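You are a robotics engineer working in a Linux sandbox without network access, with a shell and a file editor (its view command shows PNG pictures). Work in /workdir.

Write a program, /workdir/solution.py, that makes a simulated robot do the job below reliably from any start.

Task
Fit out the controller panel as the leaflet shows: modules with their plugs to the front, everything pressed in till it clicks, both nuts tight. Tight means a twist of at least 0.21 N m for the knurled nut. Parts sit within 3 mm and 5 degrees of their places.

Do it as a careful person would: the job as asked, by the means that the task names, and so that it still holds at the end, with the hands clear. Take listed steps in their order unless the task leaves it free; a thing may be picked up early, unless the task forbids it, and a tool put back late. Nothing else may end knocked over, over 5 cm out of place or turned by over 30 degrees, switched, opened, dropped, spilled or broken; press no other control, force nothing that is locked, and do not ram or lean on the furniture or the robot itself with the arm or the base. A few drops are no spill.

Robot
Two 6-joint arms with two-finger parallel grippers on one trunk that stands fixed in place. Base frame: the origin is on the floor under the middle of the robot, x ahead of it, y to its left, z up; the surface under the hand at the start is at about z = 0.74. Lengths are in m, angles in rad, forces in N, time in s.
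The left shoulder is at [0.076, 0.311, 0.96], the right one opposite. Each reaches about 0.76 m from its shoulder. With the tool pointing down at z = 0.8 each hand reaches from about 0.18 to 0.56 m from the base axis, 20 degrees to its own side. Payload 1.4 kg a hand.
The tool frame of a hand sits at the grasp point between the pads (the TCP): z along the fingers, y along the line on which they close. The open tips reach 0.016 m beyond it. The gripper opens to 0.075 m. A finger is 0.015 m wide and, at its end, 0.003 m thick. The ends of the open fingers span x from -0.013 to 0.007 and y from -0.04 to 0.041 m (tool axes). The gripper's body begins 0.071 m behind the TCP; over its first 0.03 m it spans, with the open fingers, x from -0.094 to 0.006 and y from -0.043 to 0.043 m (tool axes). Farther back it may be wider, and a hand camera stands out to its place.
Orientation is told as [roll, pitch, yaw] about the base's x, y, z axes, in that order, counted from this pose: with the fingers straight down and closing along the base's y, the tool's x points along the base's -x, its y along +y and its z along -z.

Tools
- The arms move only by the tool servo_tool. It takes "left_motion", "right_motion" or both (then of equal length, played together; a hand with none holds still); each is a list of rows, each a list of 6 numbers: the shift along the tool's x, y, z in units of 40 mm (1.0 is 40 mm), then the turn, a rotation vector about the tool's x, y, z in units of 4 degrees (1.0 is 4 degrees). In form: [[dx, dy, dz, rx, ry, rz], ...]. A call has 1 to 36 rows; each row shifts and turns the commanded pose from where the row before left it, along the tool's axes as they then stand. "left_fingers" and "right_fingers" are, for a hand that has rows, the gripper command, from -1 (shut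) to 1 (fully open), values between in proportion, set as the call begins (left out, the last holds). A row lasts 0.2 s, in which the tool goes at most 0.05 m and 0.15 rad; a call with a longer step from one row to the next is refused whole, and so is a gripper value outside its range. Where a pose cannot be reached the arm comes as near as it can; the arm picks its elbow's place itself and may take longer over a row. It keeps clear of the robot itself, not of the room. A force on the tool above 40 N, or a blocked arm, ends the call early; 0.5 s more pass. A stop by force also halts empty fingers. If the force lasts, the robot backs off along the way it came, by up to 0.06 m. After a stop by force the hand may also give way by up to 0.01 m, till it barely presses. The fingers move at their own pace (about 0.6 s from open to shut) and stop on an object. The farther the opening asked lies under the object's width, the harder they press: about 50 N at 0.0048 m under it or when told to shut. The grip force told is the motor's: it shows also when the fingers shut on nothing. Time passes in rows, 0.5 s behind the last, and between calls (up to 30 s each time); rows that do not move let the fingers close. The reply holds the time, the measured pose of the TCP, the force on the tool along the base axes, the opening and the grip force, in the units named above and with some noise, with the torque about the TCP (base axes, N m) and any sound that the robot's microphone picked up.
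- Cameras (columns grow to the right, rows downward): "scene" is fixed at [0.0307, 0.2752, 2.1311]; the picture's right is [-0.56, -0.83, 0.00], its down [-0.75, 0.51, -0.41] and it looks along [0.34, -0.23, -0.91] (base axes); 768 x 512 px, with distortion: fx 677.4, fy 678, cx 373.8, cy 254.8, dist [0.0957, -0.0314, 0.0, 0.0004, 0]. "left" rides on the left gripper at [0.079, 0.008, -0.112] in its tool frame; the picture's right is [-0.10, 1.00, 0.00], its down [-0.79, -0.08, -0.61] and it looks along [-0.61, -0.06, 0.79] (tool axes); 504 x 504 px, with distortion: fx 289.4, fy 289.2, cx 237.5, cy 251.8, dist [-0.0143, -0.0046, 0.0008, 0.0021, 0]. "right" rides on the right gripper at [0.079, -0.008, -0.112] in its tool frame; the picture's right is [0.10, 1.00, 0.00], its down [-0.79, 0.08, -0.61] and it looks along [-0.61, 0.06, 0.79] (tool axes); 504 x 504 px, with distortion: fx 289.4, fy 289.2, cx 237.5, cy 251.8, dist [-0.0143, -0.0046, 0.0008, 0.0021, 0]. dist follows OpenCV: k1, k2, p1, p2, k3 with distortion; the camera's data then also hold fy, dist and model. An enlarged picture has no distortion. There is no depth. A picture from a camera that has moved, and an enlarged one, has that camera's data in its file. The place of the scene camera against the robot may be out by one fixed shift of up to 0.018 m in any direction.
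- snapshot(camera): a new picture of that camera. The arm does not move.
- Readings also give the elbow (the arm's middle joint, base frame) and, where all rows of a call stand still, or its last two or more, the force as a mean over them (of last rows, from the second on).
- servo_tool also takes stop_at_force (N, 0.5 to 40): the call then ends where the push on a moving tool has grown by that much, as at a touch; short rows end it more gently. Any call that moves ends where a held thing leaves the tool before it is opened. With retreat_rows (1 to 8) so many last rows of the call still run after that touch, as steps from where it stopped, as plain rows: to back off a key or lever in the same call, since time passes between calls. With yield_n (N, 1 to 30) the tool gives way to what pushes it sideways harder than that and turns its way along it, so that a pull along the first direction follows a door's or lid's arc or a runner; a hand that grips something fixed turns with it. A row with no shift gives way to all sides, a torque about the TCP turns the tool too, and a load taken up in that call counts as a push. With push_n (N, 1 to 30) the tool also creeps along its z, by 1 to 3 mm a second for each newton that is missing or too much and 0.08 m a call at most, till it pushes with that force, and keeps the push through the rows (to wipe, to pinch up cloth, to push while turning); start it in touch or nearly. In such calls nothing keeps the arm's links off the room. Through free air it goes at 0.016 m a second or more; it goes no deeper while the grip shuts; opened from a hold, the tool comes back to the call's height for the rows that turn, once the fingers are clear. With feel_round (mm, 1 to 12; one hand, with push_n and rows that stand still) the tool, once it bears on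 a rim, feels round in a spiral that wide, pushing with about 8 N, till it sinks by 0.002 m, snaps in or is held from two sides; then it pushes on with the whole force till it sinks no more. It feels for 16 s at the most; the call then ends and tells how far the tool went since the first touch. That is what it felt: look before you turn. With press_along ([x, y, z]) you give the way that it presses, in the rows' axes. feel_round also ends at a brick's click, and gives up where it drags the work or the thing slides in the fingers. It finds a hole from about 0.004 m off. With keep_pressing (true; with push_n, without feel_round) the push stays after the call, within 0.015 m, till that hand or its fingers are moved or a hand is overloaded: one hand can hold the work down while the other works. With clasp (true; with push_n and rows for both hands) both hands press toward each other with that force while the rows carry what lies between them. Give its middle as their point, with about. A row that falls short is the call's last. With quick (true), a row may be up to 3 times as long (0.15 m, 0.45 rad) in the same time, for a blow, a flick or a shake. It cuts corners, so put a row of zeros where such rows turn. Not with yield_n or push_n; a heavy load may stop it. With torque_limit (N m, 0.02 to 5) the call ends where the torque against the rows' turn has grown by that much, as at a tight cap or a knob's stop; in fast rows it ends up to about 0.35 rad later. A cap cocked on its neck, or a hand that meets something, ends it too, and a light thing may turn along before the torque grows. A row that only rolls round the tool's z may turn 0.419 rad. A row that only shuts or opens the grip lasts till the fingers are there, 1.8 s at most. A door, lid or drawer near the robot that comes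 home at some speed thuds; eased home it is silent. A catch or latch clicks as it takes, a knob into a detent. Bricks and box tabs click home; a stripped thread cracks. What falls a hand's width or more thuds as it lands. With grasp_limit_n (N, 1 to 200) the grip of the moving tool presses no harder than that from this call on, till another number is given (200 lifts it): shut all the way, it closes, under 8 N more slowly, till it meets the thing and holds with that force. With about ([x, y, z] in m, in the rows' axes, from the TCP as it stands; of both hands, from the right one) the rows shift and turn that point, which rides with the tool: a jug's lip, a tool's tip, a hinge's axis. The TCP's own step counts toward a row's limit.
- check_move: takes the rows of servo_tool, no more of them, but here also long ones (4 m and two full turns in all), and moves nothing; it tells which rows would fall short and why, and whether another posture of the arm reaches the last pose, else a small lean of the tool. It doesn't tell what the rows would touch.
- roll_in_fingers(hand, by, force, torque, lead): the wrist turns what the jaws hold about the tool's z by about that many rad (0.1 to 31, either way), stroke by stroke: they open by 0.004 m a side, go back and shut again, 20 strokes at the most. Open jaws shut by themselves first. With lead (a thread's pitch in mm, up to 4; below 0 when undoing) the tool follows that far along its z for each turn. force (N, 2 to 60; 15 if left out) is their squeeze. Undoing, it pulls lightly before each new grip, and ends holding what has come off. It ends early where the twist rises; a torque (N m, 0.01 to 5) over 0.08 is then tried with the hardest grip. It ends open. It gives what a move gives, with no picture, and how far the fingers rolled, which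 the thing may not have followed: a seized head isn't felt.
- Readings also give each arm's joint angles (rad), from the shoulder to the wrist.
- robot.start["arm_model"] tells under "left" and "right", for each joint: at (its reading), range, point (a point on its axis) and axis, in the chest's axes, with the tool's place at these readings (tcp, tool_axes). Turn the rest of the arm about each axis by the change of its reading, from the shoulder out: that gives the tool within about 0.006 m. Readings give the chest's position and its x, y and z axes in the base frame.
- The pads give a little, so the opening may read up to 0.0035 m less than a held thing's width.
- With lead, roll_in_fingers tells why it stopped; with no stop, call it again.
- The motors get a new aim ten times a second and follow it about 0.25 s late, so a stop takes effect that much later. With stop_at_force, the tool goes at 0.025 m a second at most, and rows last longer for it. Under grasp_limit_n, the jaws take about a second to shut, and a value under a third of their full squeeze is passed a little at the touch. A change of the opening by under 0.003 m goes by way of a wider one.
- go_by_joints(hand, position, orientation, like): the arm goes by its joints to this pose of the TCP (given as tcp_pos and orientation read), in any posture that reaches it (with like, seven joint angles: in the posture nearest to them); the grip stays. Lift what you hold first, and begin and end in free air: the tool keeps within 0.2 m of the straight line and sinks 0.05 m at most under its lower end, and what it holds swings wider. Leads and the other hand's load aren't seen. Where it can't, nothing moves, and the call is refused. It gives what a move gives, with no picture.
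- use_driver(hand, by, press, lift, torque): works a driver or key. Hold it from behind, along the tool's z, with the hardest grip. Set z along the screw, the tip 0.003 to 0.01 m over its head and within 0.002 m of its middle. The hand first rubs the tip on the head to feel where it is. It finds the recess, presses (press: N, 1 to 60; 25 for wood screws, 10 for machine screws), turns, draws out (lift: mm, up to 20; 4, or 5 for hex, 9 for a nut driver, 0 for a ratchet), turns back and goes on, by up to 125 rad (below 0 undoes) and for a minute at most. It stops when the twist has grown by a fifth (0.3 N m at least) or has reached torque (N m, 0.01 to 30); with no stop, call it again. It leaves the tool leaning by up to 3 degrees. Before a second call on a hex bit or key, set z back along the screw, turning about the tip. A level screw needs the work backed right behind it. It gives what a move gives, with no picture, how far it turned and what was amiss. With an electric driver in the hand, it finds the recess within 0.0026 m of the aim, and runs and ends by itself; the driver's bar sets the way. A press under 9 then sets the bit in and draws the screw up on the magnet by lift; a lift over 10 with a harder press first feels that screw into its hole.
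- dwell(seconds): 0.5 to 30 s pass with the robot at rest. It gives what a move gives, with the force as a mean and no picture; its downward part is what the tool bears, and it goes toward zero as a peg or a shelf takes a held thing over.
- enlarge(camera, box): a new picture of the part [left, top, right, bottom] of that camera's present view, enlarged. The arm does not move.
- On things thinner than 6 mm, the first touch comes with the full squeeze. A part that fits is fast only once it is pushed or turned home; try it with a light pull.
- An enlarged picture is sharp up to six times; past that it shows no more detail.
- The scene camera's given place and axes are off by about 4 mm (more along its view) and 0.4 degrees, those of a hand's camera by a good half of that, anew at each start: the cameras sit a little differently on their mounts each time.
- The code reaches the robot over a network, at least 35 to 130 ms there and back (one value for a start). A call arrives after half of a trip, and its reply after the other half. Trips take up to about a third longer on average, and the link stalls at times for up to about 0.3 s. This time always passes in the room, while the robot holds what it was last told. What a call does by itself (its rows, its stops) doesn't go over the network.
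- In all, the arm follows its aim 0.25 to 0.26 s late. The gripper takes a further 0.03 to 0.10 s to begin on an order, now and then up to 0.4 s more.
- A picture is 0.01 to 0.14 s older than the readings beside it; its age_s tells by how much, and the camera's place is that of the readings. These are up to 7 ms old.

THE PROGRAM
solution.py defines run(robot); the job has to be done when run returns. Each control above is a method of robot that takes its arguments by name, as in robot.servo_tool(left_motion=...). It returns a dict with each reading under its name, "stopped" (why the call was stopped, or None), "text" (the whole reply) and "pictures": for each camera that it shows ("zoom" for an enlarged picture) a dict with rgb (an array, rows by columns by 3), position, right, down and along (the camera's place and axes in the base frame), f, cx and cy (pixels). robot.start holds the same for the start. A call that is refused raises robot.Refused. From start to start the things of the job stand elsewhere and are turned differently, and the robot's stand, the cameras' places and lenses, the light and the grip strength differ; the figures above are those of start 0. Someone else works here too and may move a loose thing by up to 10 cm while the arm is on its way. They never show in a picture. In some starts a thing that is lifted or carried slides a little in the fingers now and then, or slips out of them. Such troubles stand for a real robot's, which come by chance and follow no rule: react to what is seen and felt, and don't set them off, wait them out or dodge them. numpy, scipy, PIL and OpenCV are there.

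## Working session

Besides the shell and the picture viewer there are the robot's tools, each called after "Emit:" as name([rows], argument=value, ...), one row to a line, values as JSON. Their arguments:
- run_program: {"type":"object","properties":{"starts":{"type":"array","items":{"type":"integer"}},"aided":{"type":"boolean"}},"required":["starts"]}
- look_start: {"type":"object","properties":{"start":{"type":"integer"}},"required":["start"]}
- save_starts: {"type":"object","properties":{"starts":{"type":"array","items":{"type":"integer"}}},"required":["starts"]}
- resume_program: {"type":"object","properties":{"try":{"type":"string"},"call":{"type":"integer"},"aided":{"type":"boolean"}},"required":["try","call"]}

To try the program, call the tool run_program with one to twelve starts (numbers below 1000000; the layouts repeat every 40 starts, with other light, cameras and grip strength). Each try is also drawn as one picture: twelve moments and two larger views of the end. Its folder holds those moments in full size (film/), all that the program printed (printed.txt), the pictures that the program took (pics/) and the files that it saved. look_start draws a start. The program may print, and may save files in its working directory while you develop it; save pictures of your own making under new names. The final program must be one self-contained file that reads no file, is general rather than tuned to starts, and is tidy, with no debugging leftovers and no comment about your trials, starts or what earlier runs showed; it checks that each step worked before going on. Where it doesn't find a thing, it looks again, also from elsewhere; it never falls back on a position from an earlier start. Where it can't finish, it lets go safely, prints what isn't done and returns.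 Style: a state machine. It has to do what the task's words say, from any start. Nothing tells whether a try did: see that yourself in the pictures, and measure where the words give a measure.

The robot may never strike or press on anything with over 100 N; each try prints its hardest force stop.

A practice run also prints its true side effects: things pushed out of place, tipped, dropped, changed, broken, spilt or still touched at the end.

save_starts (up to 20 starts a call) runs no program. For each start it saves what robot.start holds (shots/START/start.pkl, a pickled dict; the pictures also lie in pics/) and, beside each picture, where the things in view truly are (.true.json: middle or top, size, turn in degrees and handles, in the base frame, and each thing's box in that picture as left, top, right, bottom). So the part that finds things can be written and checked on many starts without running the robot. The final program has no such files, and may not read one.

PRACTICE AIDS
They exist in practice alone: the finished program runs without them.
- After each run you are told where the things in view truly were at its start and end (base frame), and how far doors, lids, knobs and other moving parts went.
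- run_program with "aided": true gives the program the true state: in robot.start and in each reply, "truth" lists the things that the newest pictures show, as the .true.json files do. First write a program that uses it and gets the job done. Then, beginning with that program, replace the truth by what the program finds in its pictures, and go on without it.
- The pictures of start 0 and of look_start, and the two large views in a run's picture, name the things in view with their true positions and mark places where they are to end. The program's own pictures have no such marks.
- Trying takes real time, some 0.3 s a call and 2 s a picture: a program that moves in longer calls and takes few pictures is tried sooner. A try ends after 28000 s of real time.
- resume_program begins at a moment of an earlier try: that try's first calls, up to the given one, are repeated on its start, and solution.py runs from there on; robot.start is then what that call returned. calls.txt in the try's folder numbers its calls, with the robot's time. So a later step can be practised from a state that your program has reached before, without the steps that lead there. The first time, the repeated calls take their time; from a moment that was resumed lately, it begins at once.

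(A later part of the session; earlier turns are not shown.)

```bash
cd /workdir; cat src/e_hand.py
```

```text
# ---------------------------------------------------------------- the hands

CLEAR_Z = TABLE_Z + 0.105
SEEN = 0.55


class Trouble(Exception):
    """A move was cut short, or the load was lost."""


class Hand(Arm):
    """An arm with its gripper and its camera, among the things on the table."""

    def __init__(self, robot, side, things):
        super().__init__(robot, side)
        self.things = things
        self.way = 1 if side == "left" else -1
        self.lens = Picture(robot.start["pictures"][side])
        self.mount = inv(self.chain.pose(self.q)) @ self.lens.pose
        self.load = self.hold = None
        self.parked = False

    # ------------------------------------------------------------ seeing

    def picture(self, points=None, margin=22):
        """A picture from the hand's camera: the whole view, or enlarged around the points."""
        if points is None:
            return Picture(self.robot.snapshot(camera=self.side)["pictures"][self.side], self.pose @ self.mount)
        self.lens.pose = self.pose @ self.mount
        pixels = self.lens.project(points)
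        low, high = pixels.min(0) - margin, pixels.max(0) + margin
        side = np.clip((high - low).max(), 110, self.lens.size.min())
        corner = np.clip((low + high - side) / 2, 0, self.lens.size - side)
        reply = self.robot.enlarge(camera=self.side, box=[int(v) for v in np.r_[corner, corner + side]])
        return Picture(reply["pictures"]["zoom"], self.pose @ self.mount, np.sqrt(self.lens.size.min() / side))

    def close_up(self, part, *poses):
        return self.picture(np.vstack([apply(pose, part.shape.corners) for pose in poses]), 40)

    def calibrate(self):
        """Finds how the camera truly sits on the hand from its view of the fingers."""
        doubt = doubt_of(2.5, 0.25)
        for opening in (FULL_OPENING, 30):
            self.grip(opening)
            edges = finger_edges(self.opening * MM)
            picture = self.picture(apply(self.pose, edges.table[:, :3]), 10)
            picture.pose = self.mount
            fit = find_pose([picture], edges, np.eye(4), doubt, picture.eye, good=1)
            if fit.score > SEEN:
                self.mount, doubt = inv(fit.pose) @ self.mount, fit.doubt + doubt_of(0.2, 0.02)

    def in_front(self, thing):
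        """What may hide a part of the thing from the camera."""
        pose = self.pose
        others = [(gripper_shape(round(self.opening), False), pose, 0.6 * MM)]
        for other in self.things:
            if other is self.load and other is not thing:
                others.append((other.shape, pose @ self.hold, 0.8 * MM))
            elif other is not thing and other.pose is not None:
                others.append((other.shape, other.pose, min(3 * MM, np.sqrt(other.doubt[0, 0])) - 0.2 * MM))
        return others

    def find(self, thing, picture, guess, doubt, point):
        picture.pose = self.pose @ self.mount
        return find_pose([picture], thing.shape, guess, doubt, point, self.in_front(thing))

    def sight(self, thing, picture, point=None):
        """Looks for a thing near its known pose and learns from it where the thing and the hand are."""
        point = thing.pose[:3, 3] if point is None else point
        doubt = self.doubt_at(point) + thing.doubt
        fit = self.find(thing, picture, thing.pose, doubt, point)
        if fit.score < SEEN and not thing.loose:
            fit = self.find(thing, picture, thing.pose, 6 * doubt, point)
        if fit.score < SEEN:
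            return False
        miss = np.r_[apply(fit.pose @ inv(thing.pose), point) - point, gap(thing.pose, fit.pose)[3:]]
        surprise = miss @ np.linalg.solve(doubt + fit.doubt, miss) / 25
        if surprise > 1 and thing.loose:
            thing.doubt = thing.doubt + np.outer(miss, miss)
        elif surprise > 1:
            self.doubt[:6, :6] += np.diag([2e-3, 3e-3, 3e-3, 9e-3, 6e-3, 6e-3]) ** 2 * min(surprise, 6)
        self.correct(thing, fit, point)
        return True

    def sight_load(self, picture, slide, twist):
        """Finds how the load lies in the fingers, where it may have slid by so many mm and degrees.
        Where the opening is no wider than the load, its sides lie flat on the pads."""
        body = self.load.shape.solids[0][2]
        axis = self.hold[:3, np.abs(self.hold[1, :3]).argmax()]
        flat = nudged(self.hold, np.r_[0, 0, 0, turn_between(axis * np.sign(axis[1]), np.eye(3)[1])], np.zeros(3))
        sides = apply(flat, body)[:, 1]
        pose = self.pose
        if self.opening < np.ptp(sides) / MM + 0.3:
            hold, doubt = frame((0, -sides.mean(), 0)) @ flat, doubt_of((slide, 0.6, slide), (0.7, twist, 0.7), pose[:3, :3])
        else:
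            hold, doubt = self.hold, doubt_of((slide, 1.5, slide), 2 * twist, pose[:3, :3])
        fit = self.find(self.load, picture, pose @ hold, doubt, pose[:3, 3])
        if fit.score > SEEN:
            self.hold = inv(pose) @ fit.pose
        return fit.score > SEEN

    def load_in_place(self):
        """Where the load is against the panel, from one close picture; None if the picture doesn't show it."""
        part, panel = self.load, self.load.panel
        picture = self.close_up(part, self.pose @ self.hold, part.goal)
        fit = self.find(panel, picture, panel.pose, doubt_of(2, 0.6), part.goal[:3, 3])
        if fit.score > SEEN and (self.sight_load(picture, 1, 1) or self.sight_load(picture, 5, 8)):
            return panel.pose @ inv(fit.pose) @ self.pose @ self.hold
        return None

    # ------------------------------------------------------------ moving

    def send(self, aims, opening=None, still=0, **options):
        self.parked = False
        super().send(aims, opening, still, **options)
        stop = self.reply["stopped"] or ""
        if self.load and ("left the tool" in stop or self.opening < 4):
            self.load = None
            raise Trouble("the part slipped out of the fingers")
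        if stop:
            raise Trouble(stop)

    def grip(self, opening, **options):
        self.send(self.aim, opening, still=1, **options)

    def lift(self, height, speed=0.4):
        self.glide([raised(self.pose, height * MM)], speed)

    def aloft(self, pose):
        """The pose, raised as far as needed for the gripper and its load to pass over all parts."""
        lowest = apply(pose, gripper_shape(round(self.opening)).corners)[:, 2].min()
        if self.load:
            lowest = min(lowest, apply(pose @ self.hold, self.load.shape.corners)[:, 2].min())
        return raised(pose, max(0.0, CLEAR_Z - lowest))

    def travel(self, goal, opening=None, still=2):
        """Goes up, across and down to the goal."""
        first, last = self.aloft(self.pose), self.aloft(goal)
        ends = self.solve(np.array([first, last]))
        across = [self.aloft(self.pose_at(q, self.sense)) for q in np.linspace(*ends, 7)[1:-1]]
        self.glide([first] + across + [last, goal], opening=opening, still=still)

    def park(self):
        if not self.parked:
            self.travel(frame((0.2, 0.42 * self.way, 0.9)) @ leaning(0.9 * self.way, -10 * DEG), still=0)
            self.parked = True

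    def look_at(self, point):
        """Goes to where the camera looks down on a point of the table; gives its picture."""
        outward = point[:2] - self.chain.points[0, :2]
        poses = np.array([frame((*(point[:2] - back * unit(outward)), height))
                          @ leaning(np.arctan2(outward[1], outward[0]), np.arctan2(back + 0.05, 0.33) - 32 * DEG)
                          for back, height in ((0.04, 0.92), (0.12, 0.92), (0.2, 0.91), (0.28, 0.9), (0.36, 0.89))])
        self.travel(poses[np.argmax(np.minimum(self.slack(poses), 0.15))], FULL_OPENING, still=3)
        return self.picture()

    def relax(self):
        """Takes the push off, so that nothing jumps when the fingers open."""
        rest = self.q + self.lag[:, 0]
        self.send([(self.aim + rest) / 2, rest])

    def release(self, margin):
        self.load = None
        self.grip(self.opening + margin)


class Descent:
    """A short way straight down onto a pose of the tool. It is run again and again in the same manner,
    so that the joints' friction errs alike each time and the miss that was seen can be taken out."""

    SPOTS = np.mgrid[-16:17, -16:17].transpose(1, 2, 0) * 0.25 * MM

    def __init__(self, hand, goal, point):
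        self.hand, self.point = hand, point
        self.path = hand.solve(np.array([raised(goal, height * MM) for height in (14, 10, 6, 2, -2)]))
        self.jacobian = hand.chain.jacobian(self.path[-1], point)
        travel = self.path[-1] - self.path[0]
        leftward = self.jacobian[:2].T @ [np.sin(self.path[-1, 0]), np.cos(self.path[-1, 0])]
        way = np.sign(np.where(np.abs(travel) > 6e-3, travel, leftward + travel))
        rest, width = hand.lag.T
        self.lead = rest + width * way
        self.swing = way * (2 * width + np.where(np.abs(travel) > 6e-3, 0, 8e-3))
        self.runs = 0
        # For each spot near the goal, the odds that the hole is truly there; and the spot to try next.
        self.odds = np.exp(-(self.SPOTS ** 2 / (1.3 * MM, 0.9 * MM) / (2.6 * MM, 1.8 * MM)).sum(-1))
        self.spot = np.zeros(2)

    def pushing(self, force, torque=(0, 0, 0), step=(0, 0, 0)):
        """The aim at which the tool, moved on by a step, pushes with this force."""
        return (self.path[-1] + self.lead + np.linalg.solve(self.jacobian, np.r_[step, 0, 0, 0])
                + self.hand.bend(self.path[-1], force, self.point, torque))

    @property
    def hardest(self):
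        return self.hand.hardest(self.path[-1], self.point)

    def run(self, force=3.0):
        hand, top = self.hand, self.path[0] + self.lead
        rising = [hand.q + hand.lag[:, 0], (hand.q + self.path[0]) / 2 + self.lead - 0.7 * self.swing]
        hand.send(rising[self.runs == 0:] + [top - self.swing, top - self.swing, top - self.swing / 3]
                  + list(self.path + self.lead) + [self.pushing(-share * force * UP) for share in (0.5, 1)])
        self.runs += 1

    def take_out(self, miss):
        """Notes that the part didn't go in at this miss, and aims the next run at the likeliest spot."""
        self.odds *= 1 - 0.9 * np.exp(-(np.linalg.norm(self.SPOTS - miss[:2], axis=-1) / MM) ** 4)
        self.spot = self.SPOTS.reshape(-1, 2)[ndimage.gaussian_filter(self.odds, 2.5).argmax()]
        error = np.r_[miss[:2] - self.spot, 0, miss[3:]]
        self.lead = self.lead - np.linalg.solve(self.jacobian, error) * (0.9 if self.runs < 2 else 0.7)

    def press(self, force, step, steer=(0, 0), wiggle=0.0, twist=0.0):
        """Pushes down with a growing force while the tool moves on by a step.
        It steers and wiggles sideways by so many newtons, and twists to and fro by so many newton metres."""
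        hand, aims = self.hand, []
        for i, share in enumerate(np.linspace(0, 1, 14 if wiggle else 6)):
            grown = min(1.0, share * (3 if wiggle else 1.2))
            sway = wiggle * (share < 1) * np.array([np.sin(1.25 * i), 0.7 * np.sin(0.75 * i)])
            aim = self.pushing((*(np.multiply(steer, 1 - share) + sway), -4 - (force - 4) * grown),
                               UP * twist * np.sin(0.9 * i) * (share < 1), np.multiply(step, min(1.0, 2 * grown)))
            aims.append(hand.q + (aim - hand.q) * min(1.0, hand.leeway(hand.q, aim)))
        hand.send(aims)


class Strokes:
    """Turns a nut by swinging the leaning gripper clockwise about its stud, over the widest free arc."""

    OPENING = 48
    TORQUE = 0.6

    def __init__(self, hands, nut, terrain):
        self.axis = nut.goal[:3, 3]
        arcs = []
        for hand, lean in itertools.product(hands, range(15, 46, 5)):
            tool = leaning(0, lean * DEG)
            x, _, z = apply(tool, PAD).T
            grip = shift(-x[np.abs(z - z.min() - 7) < 5].mean(), 0, 3.5 - z.min()) @ tool
            poses = np.array([nut.goal @ yawed(heading * DEG) @ grip for heading in np.arange(120, -121, -7.5)])
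            free = np.isfinite(strain(hand, poses, self.OPENING, terrain)) & (hand.slack(raised(poses, 9 * MM)) > 0.14)
            runs = ndimage.label(free)[0]
            arc = poses[free & (runs == np.bincount(runs[free], minlength=1).argmax())]
            spare = max(0, len(arc) - 21) // 2
            arcs.append((len(arc) - 2 * spare - lean / 4, hand, arc[spare:len(arc) - spare]))
        _, self.hand, self.arc = max(arcs, key=lambda entry: entry[0])
        self.lead = np.zeros(6)

    def start(self, height):
        return raised(self.arc[0], height * MM)

    def line_up(self, height):
        """Brings the open fingers to the start of the arc, unless they are there."""
        if np.linalg.norm(gap(self.hand.pose, self.start(height))[:3]) > 4.5 * MM:
            self.hand.glide([self.start(height)], 0.2)

    def turn(self, height):
        """One stroke on the nut at so many mm over its seat, with a grip that slips once the nut is down."""
        hand = self.hand
        postures = hand.solve(raised(self.arc[1:], height * MM))
        aims = hand.aims_for(postures) + [hand.bend(q, -1.5 * UP, self.axis) for q in postures]
        hand.send([hand.aim, *aims], 0, grasp_limit_n=12)

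    def go_back(self, height):
        """Opens the fingers and swings them back to the start of the arc."""
        hand = self.hand
        done = 1 + int(np.argmin([np.linalg.norm(gap(pose, hand.pose)[3:]) for pose in self.arc]))
        back = [*raised(self.arc[:done][::-1], (height + 3) * MM), self.start(height + 1.5), self.start(height)]
        postures = hand.solve(np.array(back))
        aims = hand.aims_for(postures) + np.linspace(0, 1, len(back))[:, None] * self.lead
        hand.send([hand.aim, *aims], self.OPENING, grasp_limit_n=200)
        self.lead = np.clip(self.lead + 0.6 * np.clip(postures[-1] - hand.q, -0.01, 0.01), -0.02, 0.02)

    def tighten(self):
        """Twists the nut with a firm grip and a set torque; tells whether it has come to stand against that."""
        hand = self.hand
        hand.send(hand.aim, 0, still=3)
        if hand.opening < 22:
            return False
        first, standing = hand.pose, 0
        while standing < 2 and gap(first, hand.pose)[5] > -45 * DEG:
            rest, width = hand.lag.T
            rates = np.linalg.solve(hand.chain.jacobian(hand.q, self.axis), np.r_[0, 0, 0, -UP])
            twist = hand.bend(hand.q, (0, 0, 0), self.axis, -self.TORQUE * UP)
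            before = hand.pose
            hand.send([hand.q + rest + width * np.clip(rates / 0.15, -1, 1) + twist] * 2)
            standing = standing + 1 if gap(before, hand.pose)[5] > -1.0 * DEG else 0
        hand.relax()
        return standing == 2 and hand.opening > 22
```

```bash
cd /workdir; sed -n 1,280p src/h_job.py
```

```text
# ---------------------------------------------------------------- the job

FOUND = 0.56


class Job:
    """The state machine. Each state is a method that does one step, checks it and gives the next state."""

    def __init__(self, robot):
        self.robot = robot
        self.panel = Thing("panel", panel_shape())
        self.waiting = parts_list(self.panel)
        self.fixtures = [Thing("plug rack", rack_shape(192, 9)), Thing("fuse rack", rack_shape(114, 14)),
                         Thing("rest", rest_shape())]
        self.things = [self.panel] + self.fixtures + self.waiting
        self.hands = [Hand(robot, side, self.things) for side in HANDS]
        self.scene_fix = np.eye(4)
        self.ghosts = []
        self.tries = collections.Counter()
        self.part = self.hand = self.planner = self.move = self.origin = None
        self.descent = self.miss = self.strokes = self.heights = None

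    def run(self):
        state = self.survey
        while state is not None:
            self.tries[state.__name__] += 1
            if self.tries[state.__name__] > (45 if state in (self.land, self.adjust, self.push, self.screw) else 8):
                state = self.finish
            try:
                state = state()
            except (Trouble, self.robot.Refused) as trouble:
                print(f"{state.__name__}: {trouble}")
                state = None if state == self.finish else self.recover

    # ------------------------------------------------------------ looking

    def scene_view(self):
        """The scene camera's view of the work area, sharpened by enlarged pictures, with both arms out of the way."""
        for hand in self.hands:
            hand.park()
        whole = Picture(self.robot.snapshot(camera="scene")["pictures"]["scene"])
        pixels = whole.project([(x, y, TABLE_Z + 0.02) for x in (0.31, 0.83) for y in (-0.48, 0.48)])
        low, high = pixels.min(0).clip(0, whole.size), pixels.max(0).clip(0, whole.size)
        size = whole.size * whole.focal[0] * 0.75 * MM / np.linalg.norm(whole.eye - (0.57, 0, TABLE_Z))
        counts = np.ceil((high - low) / (0.9 * size)).astype(int)
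        pictures = [whole]
        for corner in itertools.product(*map(np.linspace, low, high - size, counts)):
            reply = self.robot.enlarge(camera="scene", box=[int(v) for v in np.r_[corner, corner + size]])
            pictures.append(Picture(reply["pictures"]["zoom"]))
        for picture in pictures:
            picture.pose = self.scene_fix @ picture.pose
        return Overview(pictures)

    def search_for(self, things, view, doubt, ghosts=()):
        """Searches a view for the things, the larger ones first, and notes those that it shows."""
        order = ["module", "rack", "bar", "relay", "fuse", "plug", "nut", "rest"]
        old = {thing: thing.pose for thing in things}
        for thing in things:
            thing.pose = None
        for thing in sorted(things, key=lambda thing: order.index(thing.name.split()[-1])):
            fit = search(view, thing, [other for other in self.things if other.pose is not None] + list(ghosts))
            lenience = 0.04 * min(self.tries["find"], 3) * (old[thing] is None)
            if fit.score > (FOUND - lenience if thing.loose else 0.35):
                thing.lies(fit.pose, fit.doubt + doubt)
        for kind in (MODULE, PLUG):
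            self.tell_grey_from_white([part for part in self.waiting if part.kind is kind and part.pose is not None
                                       and part.colour in ("grey", "white")], view)
        for thing, pose in old.items():
            if thing.pose is None and pose is not None and not any(
                    other.pose is not None and other.loose and np.linalg.norm(other.pose[:3, 3] - pose[:3, 3]) < 15 * MM
                    for other in self.things):
                thing.pose = pose

    @staticmethod
    def tell_grey_from_white(pair, view):
        if len(pair) == 2:
            grey, white = (view.lightness(part.shape, part.pose) for part in pair)
            if grey > 1.1 * white > 20:
                pair[0].pose, pair[1].pose = pair[1].pose, pair[0].pose

    def search_by_hand(self, hand, point):
        """Looks down on a point of the table with a hand's camera and searches there for what is missing."""
        self.use(hand)
        picture = hand.look_at(np.asarray(point))
        hand.sight(self.panel, picture)
        picture.pose = hand.pose @ hand.mount
        missing = [thing for thing in self.things if thing.pose is None]
        self.search_for(missing, Overview([picture]), doubt_of((6, 6, 1), (0.5, 0.5, 2)))

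    def use(self, hand):
        self.hand = hand
        for other in self.hands:
            if other is not hand:
                other.park()

    def survey(self):
        """Finds the panel, and by it how the scene camera truly stands, and then all other things."""
        view = self.scene_view()
        fit = search(view, self.panel, [])
        if fit.score < 0.45:
            return self.survey_by_hand
        seen = fit_pose([view], self.panel.shape, fit.pose, doubt_of((10, 10, 12), (0.5, 0.5, 1)), (), (7, 4, 3, 3)).pose
        self.panel.lies(frame((*seen[:2, 3], TABLE_Z)) @ yawed(yaw_of(seen)), doubt_of(0.15, 0.07))
        self.scene_fix = self.panel.pose @ inv(seen)
        view.pose = self.scene_fix @ view.pose
        self.search_for(self.things[1:], view, doubt_of((2.5, 2.5, 0.3), (0.3, 0.3, 2)))
        return self.calibrate

    def survey_by_hand(self):
        """Looks for the panel with the hands' cameras, where the scene camera doesn't show it."""
        for hand, y in itertools.product(self.hands, (0.05, 0.25)):
            self.use(hand)
            fit = search(Overview([hand.look_at(np.array([0.55, y * hand.way]))]), self.panel, [])
            if fit.score > 0.4:
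                self.panel.lies(frame((*fit.pose[:2, 3], TABLE_Z)) @ yawed(yaw_of(fit.pose)), doubt_of(0.15, 0.07))
                return self.calibrate
        return self.finish

    def calibrate(self):
        """Lets each hand learn how its camera sits and how far its arm is out, by looking at the panel."""
        for hand in self.hands:
            self.use(hand)
            hand.calibrate()
            seen = 0
            for x, y, z, lean in ((-105, 100, 190, 10), (-25, 30, 140, 35)):
                hand.travel(self.panel.pose @ shift(x, y * hand.way, z) @ leaning(0, lean * DEG), FULL_OPENING, 3)
                seen += hand.sight(self.panel, hand.picture())
            if not seen:
                return self.survey
        return self.tour

    def find(self):
        """Looks for all waiting parts anew with the scene camera."""
        self.search_for(list(self.waiting), self.scene_view(), doubt_of((3, 3, 0.3), (0.3, 0.3, 2)), self.ghosts)
        return self.tour

    def tour(self):
        """Goes over the table with the hands' cameras for as long as a part is missing."""
        spots = [(0.52, 0.32), (0.68, 0.3), (0.55, 0.03), (0.36, 0.12), (0.36, 0.42)]
        aside = turned_about(UP, 2.4 * self.tries["tour"], np.array([0.03, 0, 0]))[:2]
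        for (x, y), hand in itertools.product(spots, self.hands):
            if all(part.pose is not None for part in self.waiting):
                break
            self.search_by_hand(hand, (x, y * hand.way) + aside)
        return self.choose

    def look_around(self):
        """The part isn't where it was known to be: looks for it around there."""
        part = self.part
        ghost = Thing("ghost", part.shape, True).lies(part.pose)
        part.pose = None
        self.search_by_hand(self.hand, ghost.pose[:2, 3])
        if part.pose is not None:
            return self.choose
        self.ghosts = self.ghosts[-3:] + [ghost]
        return self.find

    # ------------------------------------------------------------ choosing

    def choose(self):
        """Takes up the next part in the leaflet's order; of two like parts, the one that is easier to get."""
        if not self.waiting:
            return self.finish
        self.part = part = self.waiting[0]
        twin = next((other for other in self.waiting[1:] if other.name == part.name and other.pose is not None), None)
        if twin is not None:
            efforts = []
            for _ in range(2):
                efforts.append(self.effort(part))
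                self.swap(part, twin)
            if efforts[1] < efforts[0] or part.pose is None:
                self.swap(part, twin)
        return self.find if part.pose is None else self.way_home() or self.plan

    def effort(self, part):
        if part.pose is not None and np.linalg.norm(part.pose[:2, 3] - part.goal[:2, 3]) < 10 * MM:
            return 0.0
        move = None if part.pose is None else self.plan_for(part).next_move()
        return np.inf if move is None else move.cost

    def way_home(self):
        """The state that brings the part home if it already stands in its place."""
        if self.part.started and self.tries["press"] < 6:
            return self.reach_nut if self.part.kind is NUT else self.press
        return None

    @staticmethod
    def swap(part, twin):
        part.pose, part.doubt, twin.pose, twin.doubt = twin.pose, twin.doubt, part.pose, part.doubt

    def plan_for(self, part, things=None):
        return Planner(self.hands, part, self.things if things is None else things)

    def plan(self):
        """Finds a move for the part or, where loose parts are in the way, for one of these."""
        self.planner = self.plan_for(self.part)
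        if self.part is self.waiting[0]:
            self.move = self.planner.next_move()
        else:
            self.move = self.planner.to_stand(False) or self.planner.to_stand(True)
        if self.move is not None:
            self.use(self.move.hand)
            return self.approach
        move = self.plan_for(self.part, [thing for thing in self.things if not thing.loose]).next_move()
        if move is not None:
            poses = np.array([self.part.footing @ move.entry, move.target @ move.held])
            for other in self.waiting:
                if other is not self.part and not np.isfinite(
                        strain(move.hand, poses, [move.span + 8, move.width + 2], Terrain([other]))).all():
                    self.part = other
                    return self.plan
        return self.find

    # ------------------------------------------------------------ picking up

    def above(self, height):
        """The tool's pose for the planned grip, raised till the fingertips are so many mm over the part."""
        pose = self.part.footing @ self.move.entry
        top = apply(self.part.pose, self.part.shape.corners)[:, 2].max()
        return raised(pose, top + height * MM - apply(pose, PAD * MM)[:, 2].min())

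    def approach(self):
        """Goes over the part and makes sure that it is still there."""
        hand, part, move = self.hand, self.part, self.move
        openings = np.minimum(move.span + np.array([18, 13, 8]), FULL_OPENING)
        costs = strain(hand, np.array([part.footing @ move.entry] * 3), openings, self.planner.terrain)
        hand.travel(self.above(25), openings[np.argmin(costs + [0, 0.3, 1])])
        planned = part.pose
        if not hand.sight(part, hand.picture()):
            return self.look_around
        moved = gap(planned, part.pose)
        still = np.linalg.norm(moved[:3]) < 8 * MM and np.linalg.norm(moved[3:]) < 10 * DEG
        return self.way_home() or (self.pick if still else self.plan)

    def pick(self):
        """Lowers the fingers around the part, shuts them and lifts it. For a flat one they bear on the table."""
        hand, part, move = self.hand, self.part, self.move
        for height in (6, 3):
            hand.glide([self.above(height)], 0.5 if height > 3 else 0.2)
            if not hand.sight(part, hand.close_up(part, part.pose)):
                return self.look_around
            aside = (inv(self.above(height)) @ hand.pose)[1, 3] / MM
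            if abs(aside) < (hand.opening - move.span) / 2 - 2.5:
                break
        entry = part.footing @ move.entry
        hand.glide([entry], 0.2)
        short = gap(entry, hand.pose)[2]
        if short > 1.5 * MM:
            hand.glide([raised(entry, -0.5 * short)], 0.2)
        if gap(entry, hand.pose)[2] > 5 * MM:
            hand.lift(30)
            return self.plan
        if apply(entry, PAD * MM)[:, 2].min() < TABLE_Z + 4.5 * MM:
            hand.send(hand.aim + np.outer((0.5, 1), hand.bend(hand.q, -2.5 * UP, entry[:3, 3])))
        slide = (inv(hand.pose) @ entry)[:3, 3] * (1, 0, 1)
        hand.send(hand.aim, 0, still=3)
        if not move.width - 4.5 < hand.opening < move.width + 7:
            hand.grip(min(move.span + 12, FULL_OPENING))
            hand.lift(30)
            return self.look_around
        hand.load, hand.hold = part, frame(slide) @ inv(move.held)
        self.origin, part.pose = part.footing, None
        hand.lift(45, 0.5)
        picture = hand.close_up(part, hand.pose @ hand.hold)
        if not hand.sight_load(picture, 3, 3):
            hand.sight_load(picture, 8, 15)
        return self.carry

    def carry(self):
        """Chooses where to take the part, as it now lies in the fingers."""
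        self.move = self.planner.load_to_seat(self.hand)
        return self.set_down if self.move is None else self.hover

    def set_down(self):
        """Stands the part on the table, to be taken anew."""
        hand, part = self.hand, self.part
        move = self.planner.load_to_stand(hand)
        target = self.origin if move is None else move.target
```

```bash
cd /workdir; sed -n 281,530p src/h_job.py
```

```text
        hand.travel(raised(target, 25 * MM) @ inv(hand.hold))
        hand.sight_load(hand.close_up(part, hand.pose @ hand.hold), 3, 4)
        hand.glide([raised(target, 14 * MM) @ inv(hand.hold)], 0.3)
        Descent(hand, target @ inv(hand.hold), target[:3, 3]).run(2.0)
        hand.relax()
        spot = (hand.pose @ hand.hold)[:3, 3]
        part.lies(frame((*spot[:2], target[2, 3]), target[:3, :3]), doubt_of((6, 6, 0.5), (0.7, 0.7, 4)))
        hand.release(8)
        hand.lift(30)
        return self.choose

    # ------------------------------------------------------------ fitting

    def over_seat(self, height):
        """The part's pose so many mm above where it first touches the panel."""
        part, target = self.part, self.move.target
        return raised(target, part.goal[2, 3] + (part.kind.touch + height) * MM - target[2, 3])

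    def hover(self):
        """Brings the part over its seat and measures both."""
        hand, part = self.hand, self.part
        point = self.over_seat(0)[:3, 3]
        hand.travel(self.over_seat(32) @ inv(hand.hold))
        picture, hold = hand.picture(), hand.hold
        seen = hand.sight_load(picture, 2, 2) or hand.sight_load(picture, 8, 15)
        if not (hand.sight(self.panel, picture, point) and seen):
            return self.back_off
        if np.linalg.norm(gap(hold, hand.hold)[3:]) > 6 * DEG:
            return self.carry
        hand.glide([self.over_seat(15) @ inv(hand.hold)], 0.3)
        picture = hand.close_up(part, hand.pose @ hand.hold, part.goal)
        hand.sight(self.panel, picture, point)
        hand.sight_load(picture, 1, 1)
        self.descent = Descent(hand, self.over_seat(0) @ inv(hand.hold), point)
        hand.sounds.clear()
        return self.land

    def sunk(self, miss):
        """How many mm the part is in at such a miss; for the bar, at its higher end."""
        return -miss[2] / MM - BAR_HOLE * abs(miss[3]) * (self.part.kind is BAR)

    def land(self):
        """Lands the part lightly on its socket and looks whether it is in, or near enough to be pushed in."""
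        kind, descent = self.part.kind, self.descent
        descent.run()
        pose = self.hand.load_in_place()
        if pose is None:
            return self.back_off
        self.miss = gap(self.over_seat(0), pose)
        if kind is NUT:
            return self.push if self.sunk(self.miss) > 2.5 else self.adjust
        aside = np.abs(self.miss[:2] - descent.spot).max() / MM + abs(self.miss[5]) * BAR_HOLE * (kind is BAR)
        return self.push if self.sunk(self.miss) > 1.5 or aside < 1.5 + 0.1 * descent.runs else self.adjust

    def adjust(self):
        if self.descent.runs >= (12 if self.part.kind is NUT else 8):
            return self.back_off
        self.descent.take_out(self.miss)
        return self.land

    def back_off(self):
        """Lifts the part off to begin again, every other time with a new grip."""
        self.hand.relax()
        self.hand.lift(25)
        return self.hover if self.tries["back_off"] % 2 else self.set_down

    def push(self):
        """Pushes the part in, with a wiggle if need be. One that came in aslant is only pushed partway."""
        hand, kind, descent = self.hand, self.part.kind, self.descent
        if kind is BAR:
            force, enough, least = 6, 14, 9
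        elif kind is NUT:
            force, enough, least = 5, 7, 4.5
        elif tilt_of(self.move.target) > 1 * DEG:
            force, enough, least = 7, 3, 2.5
        else:
            force, enough, least = descent.hardest, kind.touch - 1.2, min(3.5, kind.touch - kind.catch - 0.3)
        aside = self.miss[:2] - descent.spot
        sunk = self.sunk(self.miss)
        for wiggle in (0, 1.5):
            if sunk > 1.5:
                step, steer = -UP * max(kind.touch - kind.catch - 2, 0) * MM, (0, 0)
            else:
                step, steer = np.zeros(3), -2 * aside / max(np.linalg.norm(aside), 1 * MM)
            descent.press(force, step, steer, wiggle, 0.1 * wiggle * (kind is BAR))
            if hand.heard("snap"):
                return self.let_go
            pose = hand.load_in_place()
            sunk = sunk if pose is None else self.sunk(gap(self.over_seat(0), pose))
            if sunk > enough:
                break
        return self.let_go if sunk > least else self.adjust

    def let_go(self):
        hand, part = self.hand, self.part
        hand.relax()
        part.lies(hand.pose @ hand.hold, doubt_of(2, 2))
        hand.release(5)
        hand.lift(32)
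        return self.reach_nut if part.kind is NUT else self.check

    def check(self):
        """Looks whether the part sits in its place, and whether it has clicked."""
        hand, part = self.hand, self.part
        seat = part.nearest_seat(part.pose)
        picture = hand.close_up(part, seat, raised(seat, 10 * MM))
        hand.sight(self.panel, picture, seat[:3, 3])
        clicked = hand.heard("snap")
        guess = seat if clicked or part.kind is BAR else between(seat, part.pose, 0.8)
        fit = hand.find(part, picture, guess, doubt_of((1, 1, 3), 2), seat[:3, 3])
        if fit.score < SEEN:
            return self.fitted if clicked else self.look_around
        part.pose = fit.pose
        off = part.off_seat(fit.pose)
        if not part.started:
            return self.fitted if clicked and off[2] < 4.5 * MM else self.plan
        if clicked or off[2] < 1.5 * MM and (part.kind is BAR or self.tries["press"] >= 3):
            return self.fitted
        return self.way_home() or self.plan

    def press(self):
        """Presses the part home and rights it, in the posture that lets an arm press hardest.
        The fingertips stand apart on it, so that it can't rock."""
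        part = self.part
        length, width, _ = np.ptp(part.shape.solids[0][2], axis=0) / MM
        opening = max(width - 11, 0)
        spot = np.array([np.clip(70 * part.pose[2, 0], -length / 5, length / 5), 0, part.kind.height]) * MM
        top = apply(part.pose, spot)
        righting = (apply(part.nearest_seat(part.pose), spot) - top) * (1, 1, 0)
        tools = [leaning(yaw_of(self.panel.pose) + yaw * DEG, lean * DEG)
                 for yaw in range(-30, 31, 15) for lean in range(10, 61, 5)]
        poses = np.array([frame(top) @ shift(*-apply(tool, FINGER_TIP)) @ tool for tool in tools])
        terrain = Terrain([thing for thing in self.things if thing is not part])
        costs = [strain(hand, raised(poses, 2 * MM), opening, terrain) + (hand is not self.hand)
                 - [hand.hardest(q, top) for q in hand.solve(poses)] for hand in self.hands]
        side, best = np.unravel_index(np.argmin(costs), np.shape(costs))
        hand = self.hands[side]
        self.use(hand)
        hand.travel(raised(poses[best], 16 * MM), opening)
        hand.sight(self.panel, hand.picture(), top)
        descent = Descent(hand, poses[best], top)
        hand.sounds.clear()
        descent.run()
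        for wiggle in (0, 1.5):
            if not hand.heard("snap"):
                descent.press(8 if part.kind is BAR else descent.hardest + 1, righting, wiggle=wiggle)
        hand.relax()
        hand.glide([raised(hand.pose, 20 * MM)], 0.4, 40)
        return self.check

    # ------------------------------------------------------------ the nuts

    def measure_nut(self):
        """How many mm the nut stands over its seat; None where it isn't seen on its stud."""
        hand, part = self.hand, self.part
        picture = hand.close_up(part, part.pose, part.goal)
        hand.sight(self.panel, picture, part.pose[:3, 3])
        fit = hand.find(part, picture, part.pose, doubt_of((0.7, 0.7, 2.5), 1), part.pose[:3, 3])
        if fit.score < 0.8 * SEEN:
            return None
        part.pose = raised(part.goal, fit.pose[2, 3] - part.goal[2, 3])
        return (part.pose[2, 3] - part.goal[2, 3]) / MM

    def reach_nut(self):
        """Brings the open fingers around the nut on its stud."""
        part = self.part
        part.lies(raised(part.goal, np.clip(part.pose[2, 3] - part.goal[2, 3], 0, NUT.catch * MM)), doubt_of(2, 2))
        self.strokes = Strokes(self.hands, part, Terrain([thing for thing in self.things if thing is not part]))
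        self.use(self.strokes.hand)
        self.hand.travel(self.strokes.start(NUT.catch + 22), Strokes.OPENING)
        height = self.measure_nut()
        if height is None:
            return self.look_around
        self.hand.glide([self.strokes.start(height + 6)], 0.3)
        self.hand.sight(self.panel, self.hand.close_up(part, part.pose), part.pose[:3, 3])
        self.hand.glide([self.strokes.start(height)], 0.2)
        self.heights = [height]
        return self.screw

    def screw(self):
        """Gives the nut a stroke and watches it sink."""
        heights = self.heights
        self.strokes.line_up(heights[-1])
        self.strokes.turn(heights[-1])
        self.strokes.go_back(heights[-1])
        height = self.measure_nut()
        if height is None:
            self.hand.lift(30)
            return self.reach_nut
        heights.append(height)
        return self.tighten if len(heights) > 2 and heights[-3] - height < 0.4 and height < 1.5 else self.screw

    def tighten(self):
        """Twists the nut tight; screws on where it turns out not to be down yet."""
        height = self.heights[-1]
        self.strokes.line_up(height)
        if not self.strokes.tighten():
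            self.strokes.go_back(height)
            return self.screw
        self.hand.grip(Strokes.OPENING)
        self.hand.lift(40)
        return self.fitted

    def fitted(self):
        """Counts the part as one with the panel from now on."""
        self.panel.shape = self.panel.shape.joined(self.part.shape, self.part.seat)
        self.waiting.remove(self.part)
        self.things.remove(self.part)
        self.tries.clear()
        return self.choose

    # ------------------------------------------------------------ trouble and the end

    def recover(self):
        """After a move was cut short or the load was lost: backs off upward and carries on from there."""
        hand = self.hand
        if hand is None or self.panel.pose is None:
            return self.survey
        opening = None if hand.load else min(hand.opening + 8, FULL_OPENING)
        hand.send(hand.q + hand.lag[:, 0], opening, grasp_limit_n=200)
        hand.glide([hand.aloft(raised(hand.pose, 20 * MM))], 0.5)
        return self.carry if hand.load else self.choose

    def finish(self):
        """Tells what isn't done, puts down what a hand still holds and takes both hands away."""
        if self.waiting:
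            print("Not done:", ", ".join(part.name for part in self.waiting))
        else:
            print("The panel is fitted out.")
        with contextlib.suppress(Trouble):
            if self.hand is not None and self.hand.load:
                self.set_down()
        for hand in self.hands:
            if hand.parked:
                continue
            hand.release(8)
            hand.park()


def run(robot):
    Job(robot).run()
```

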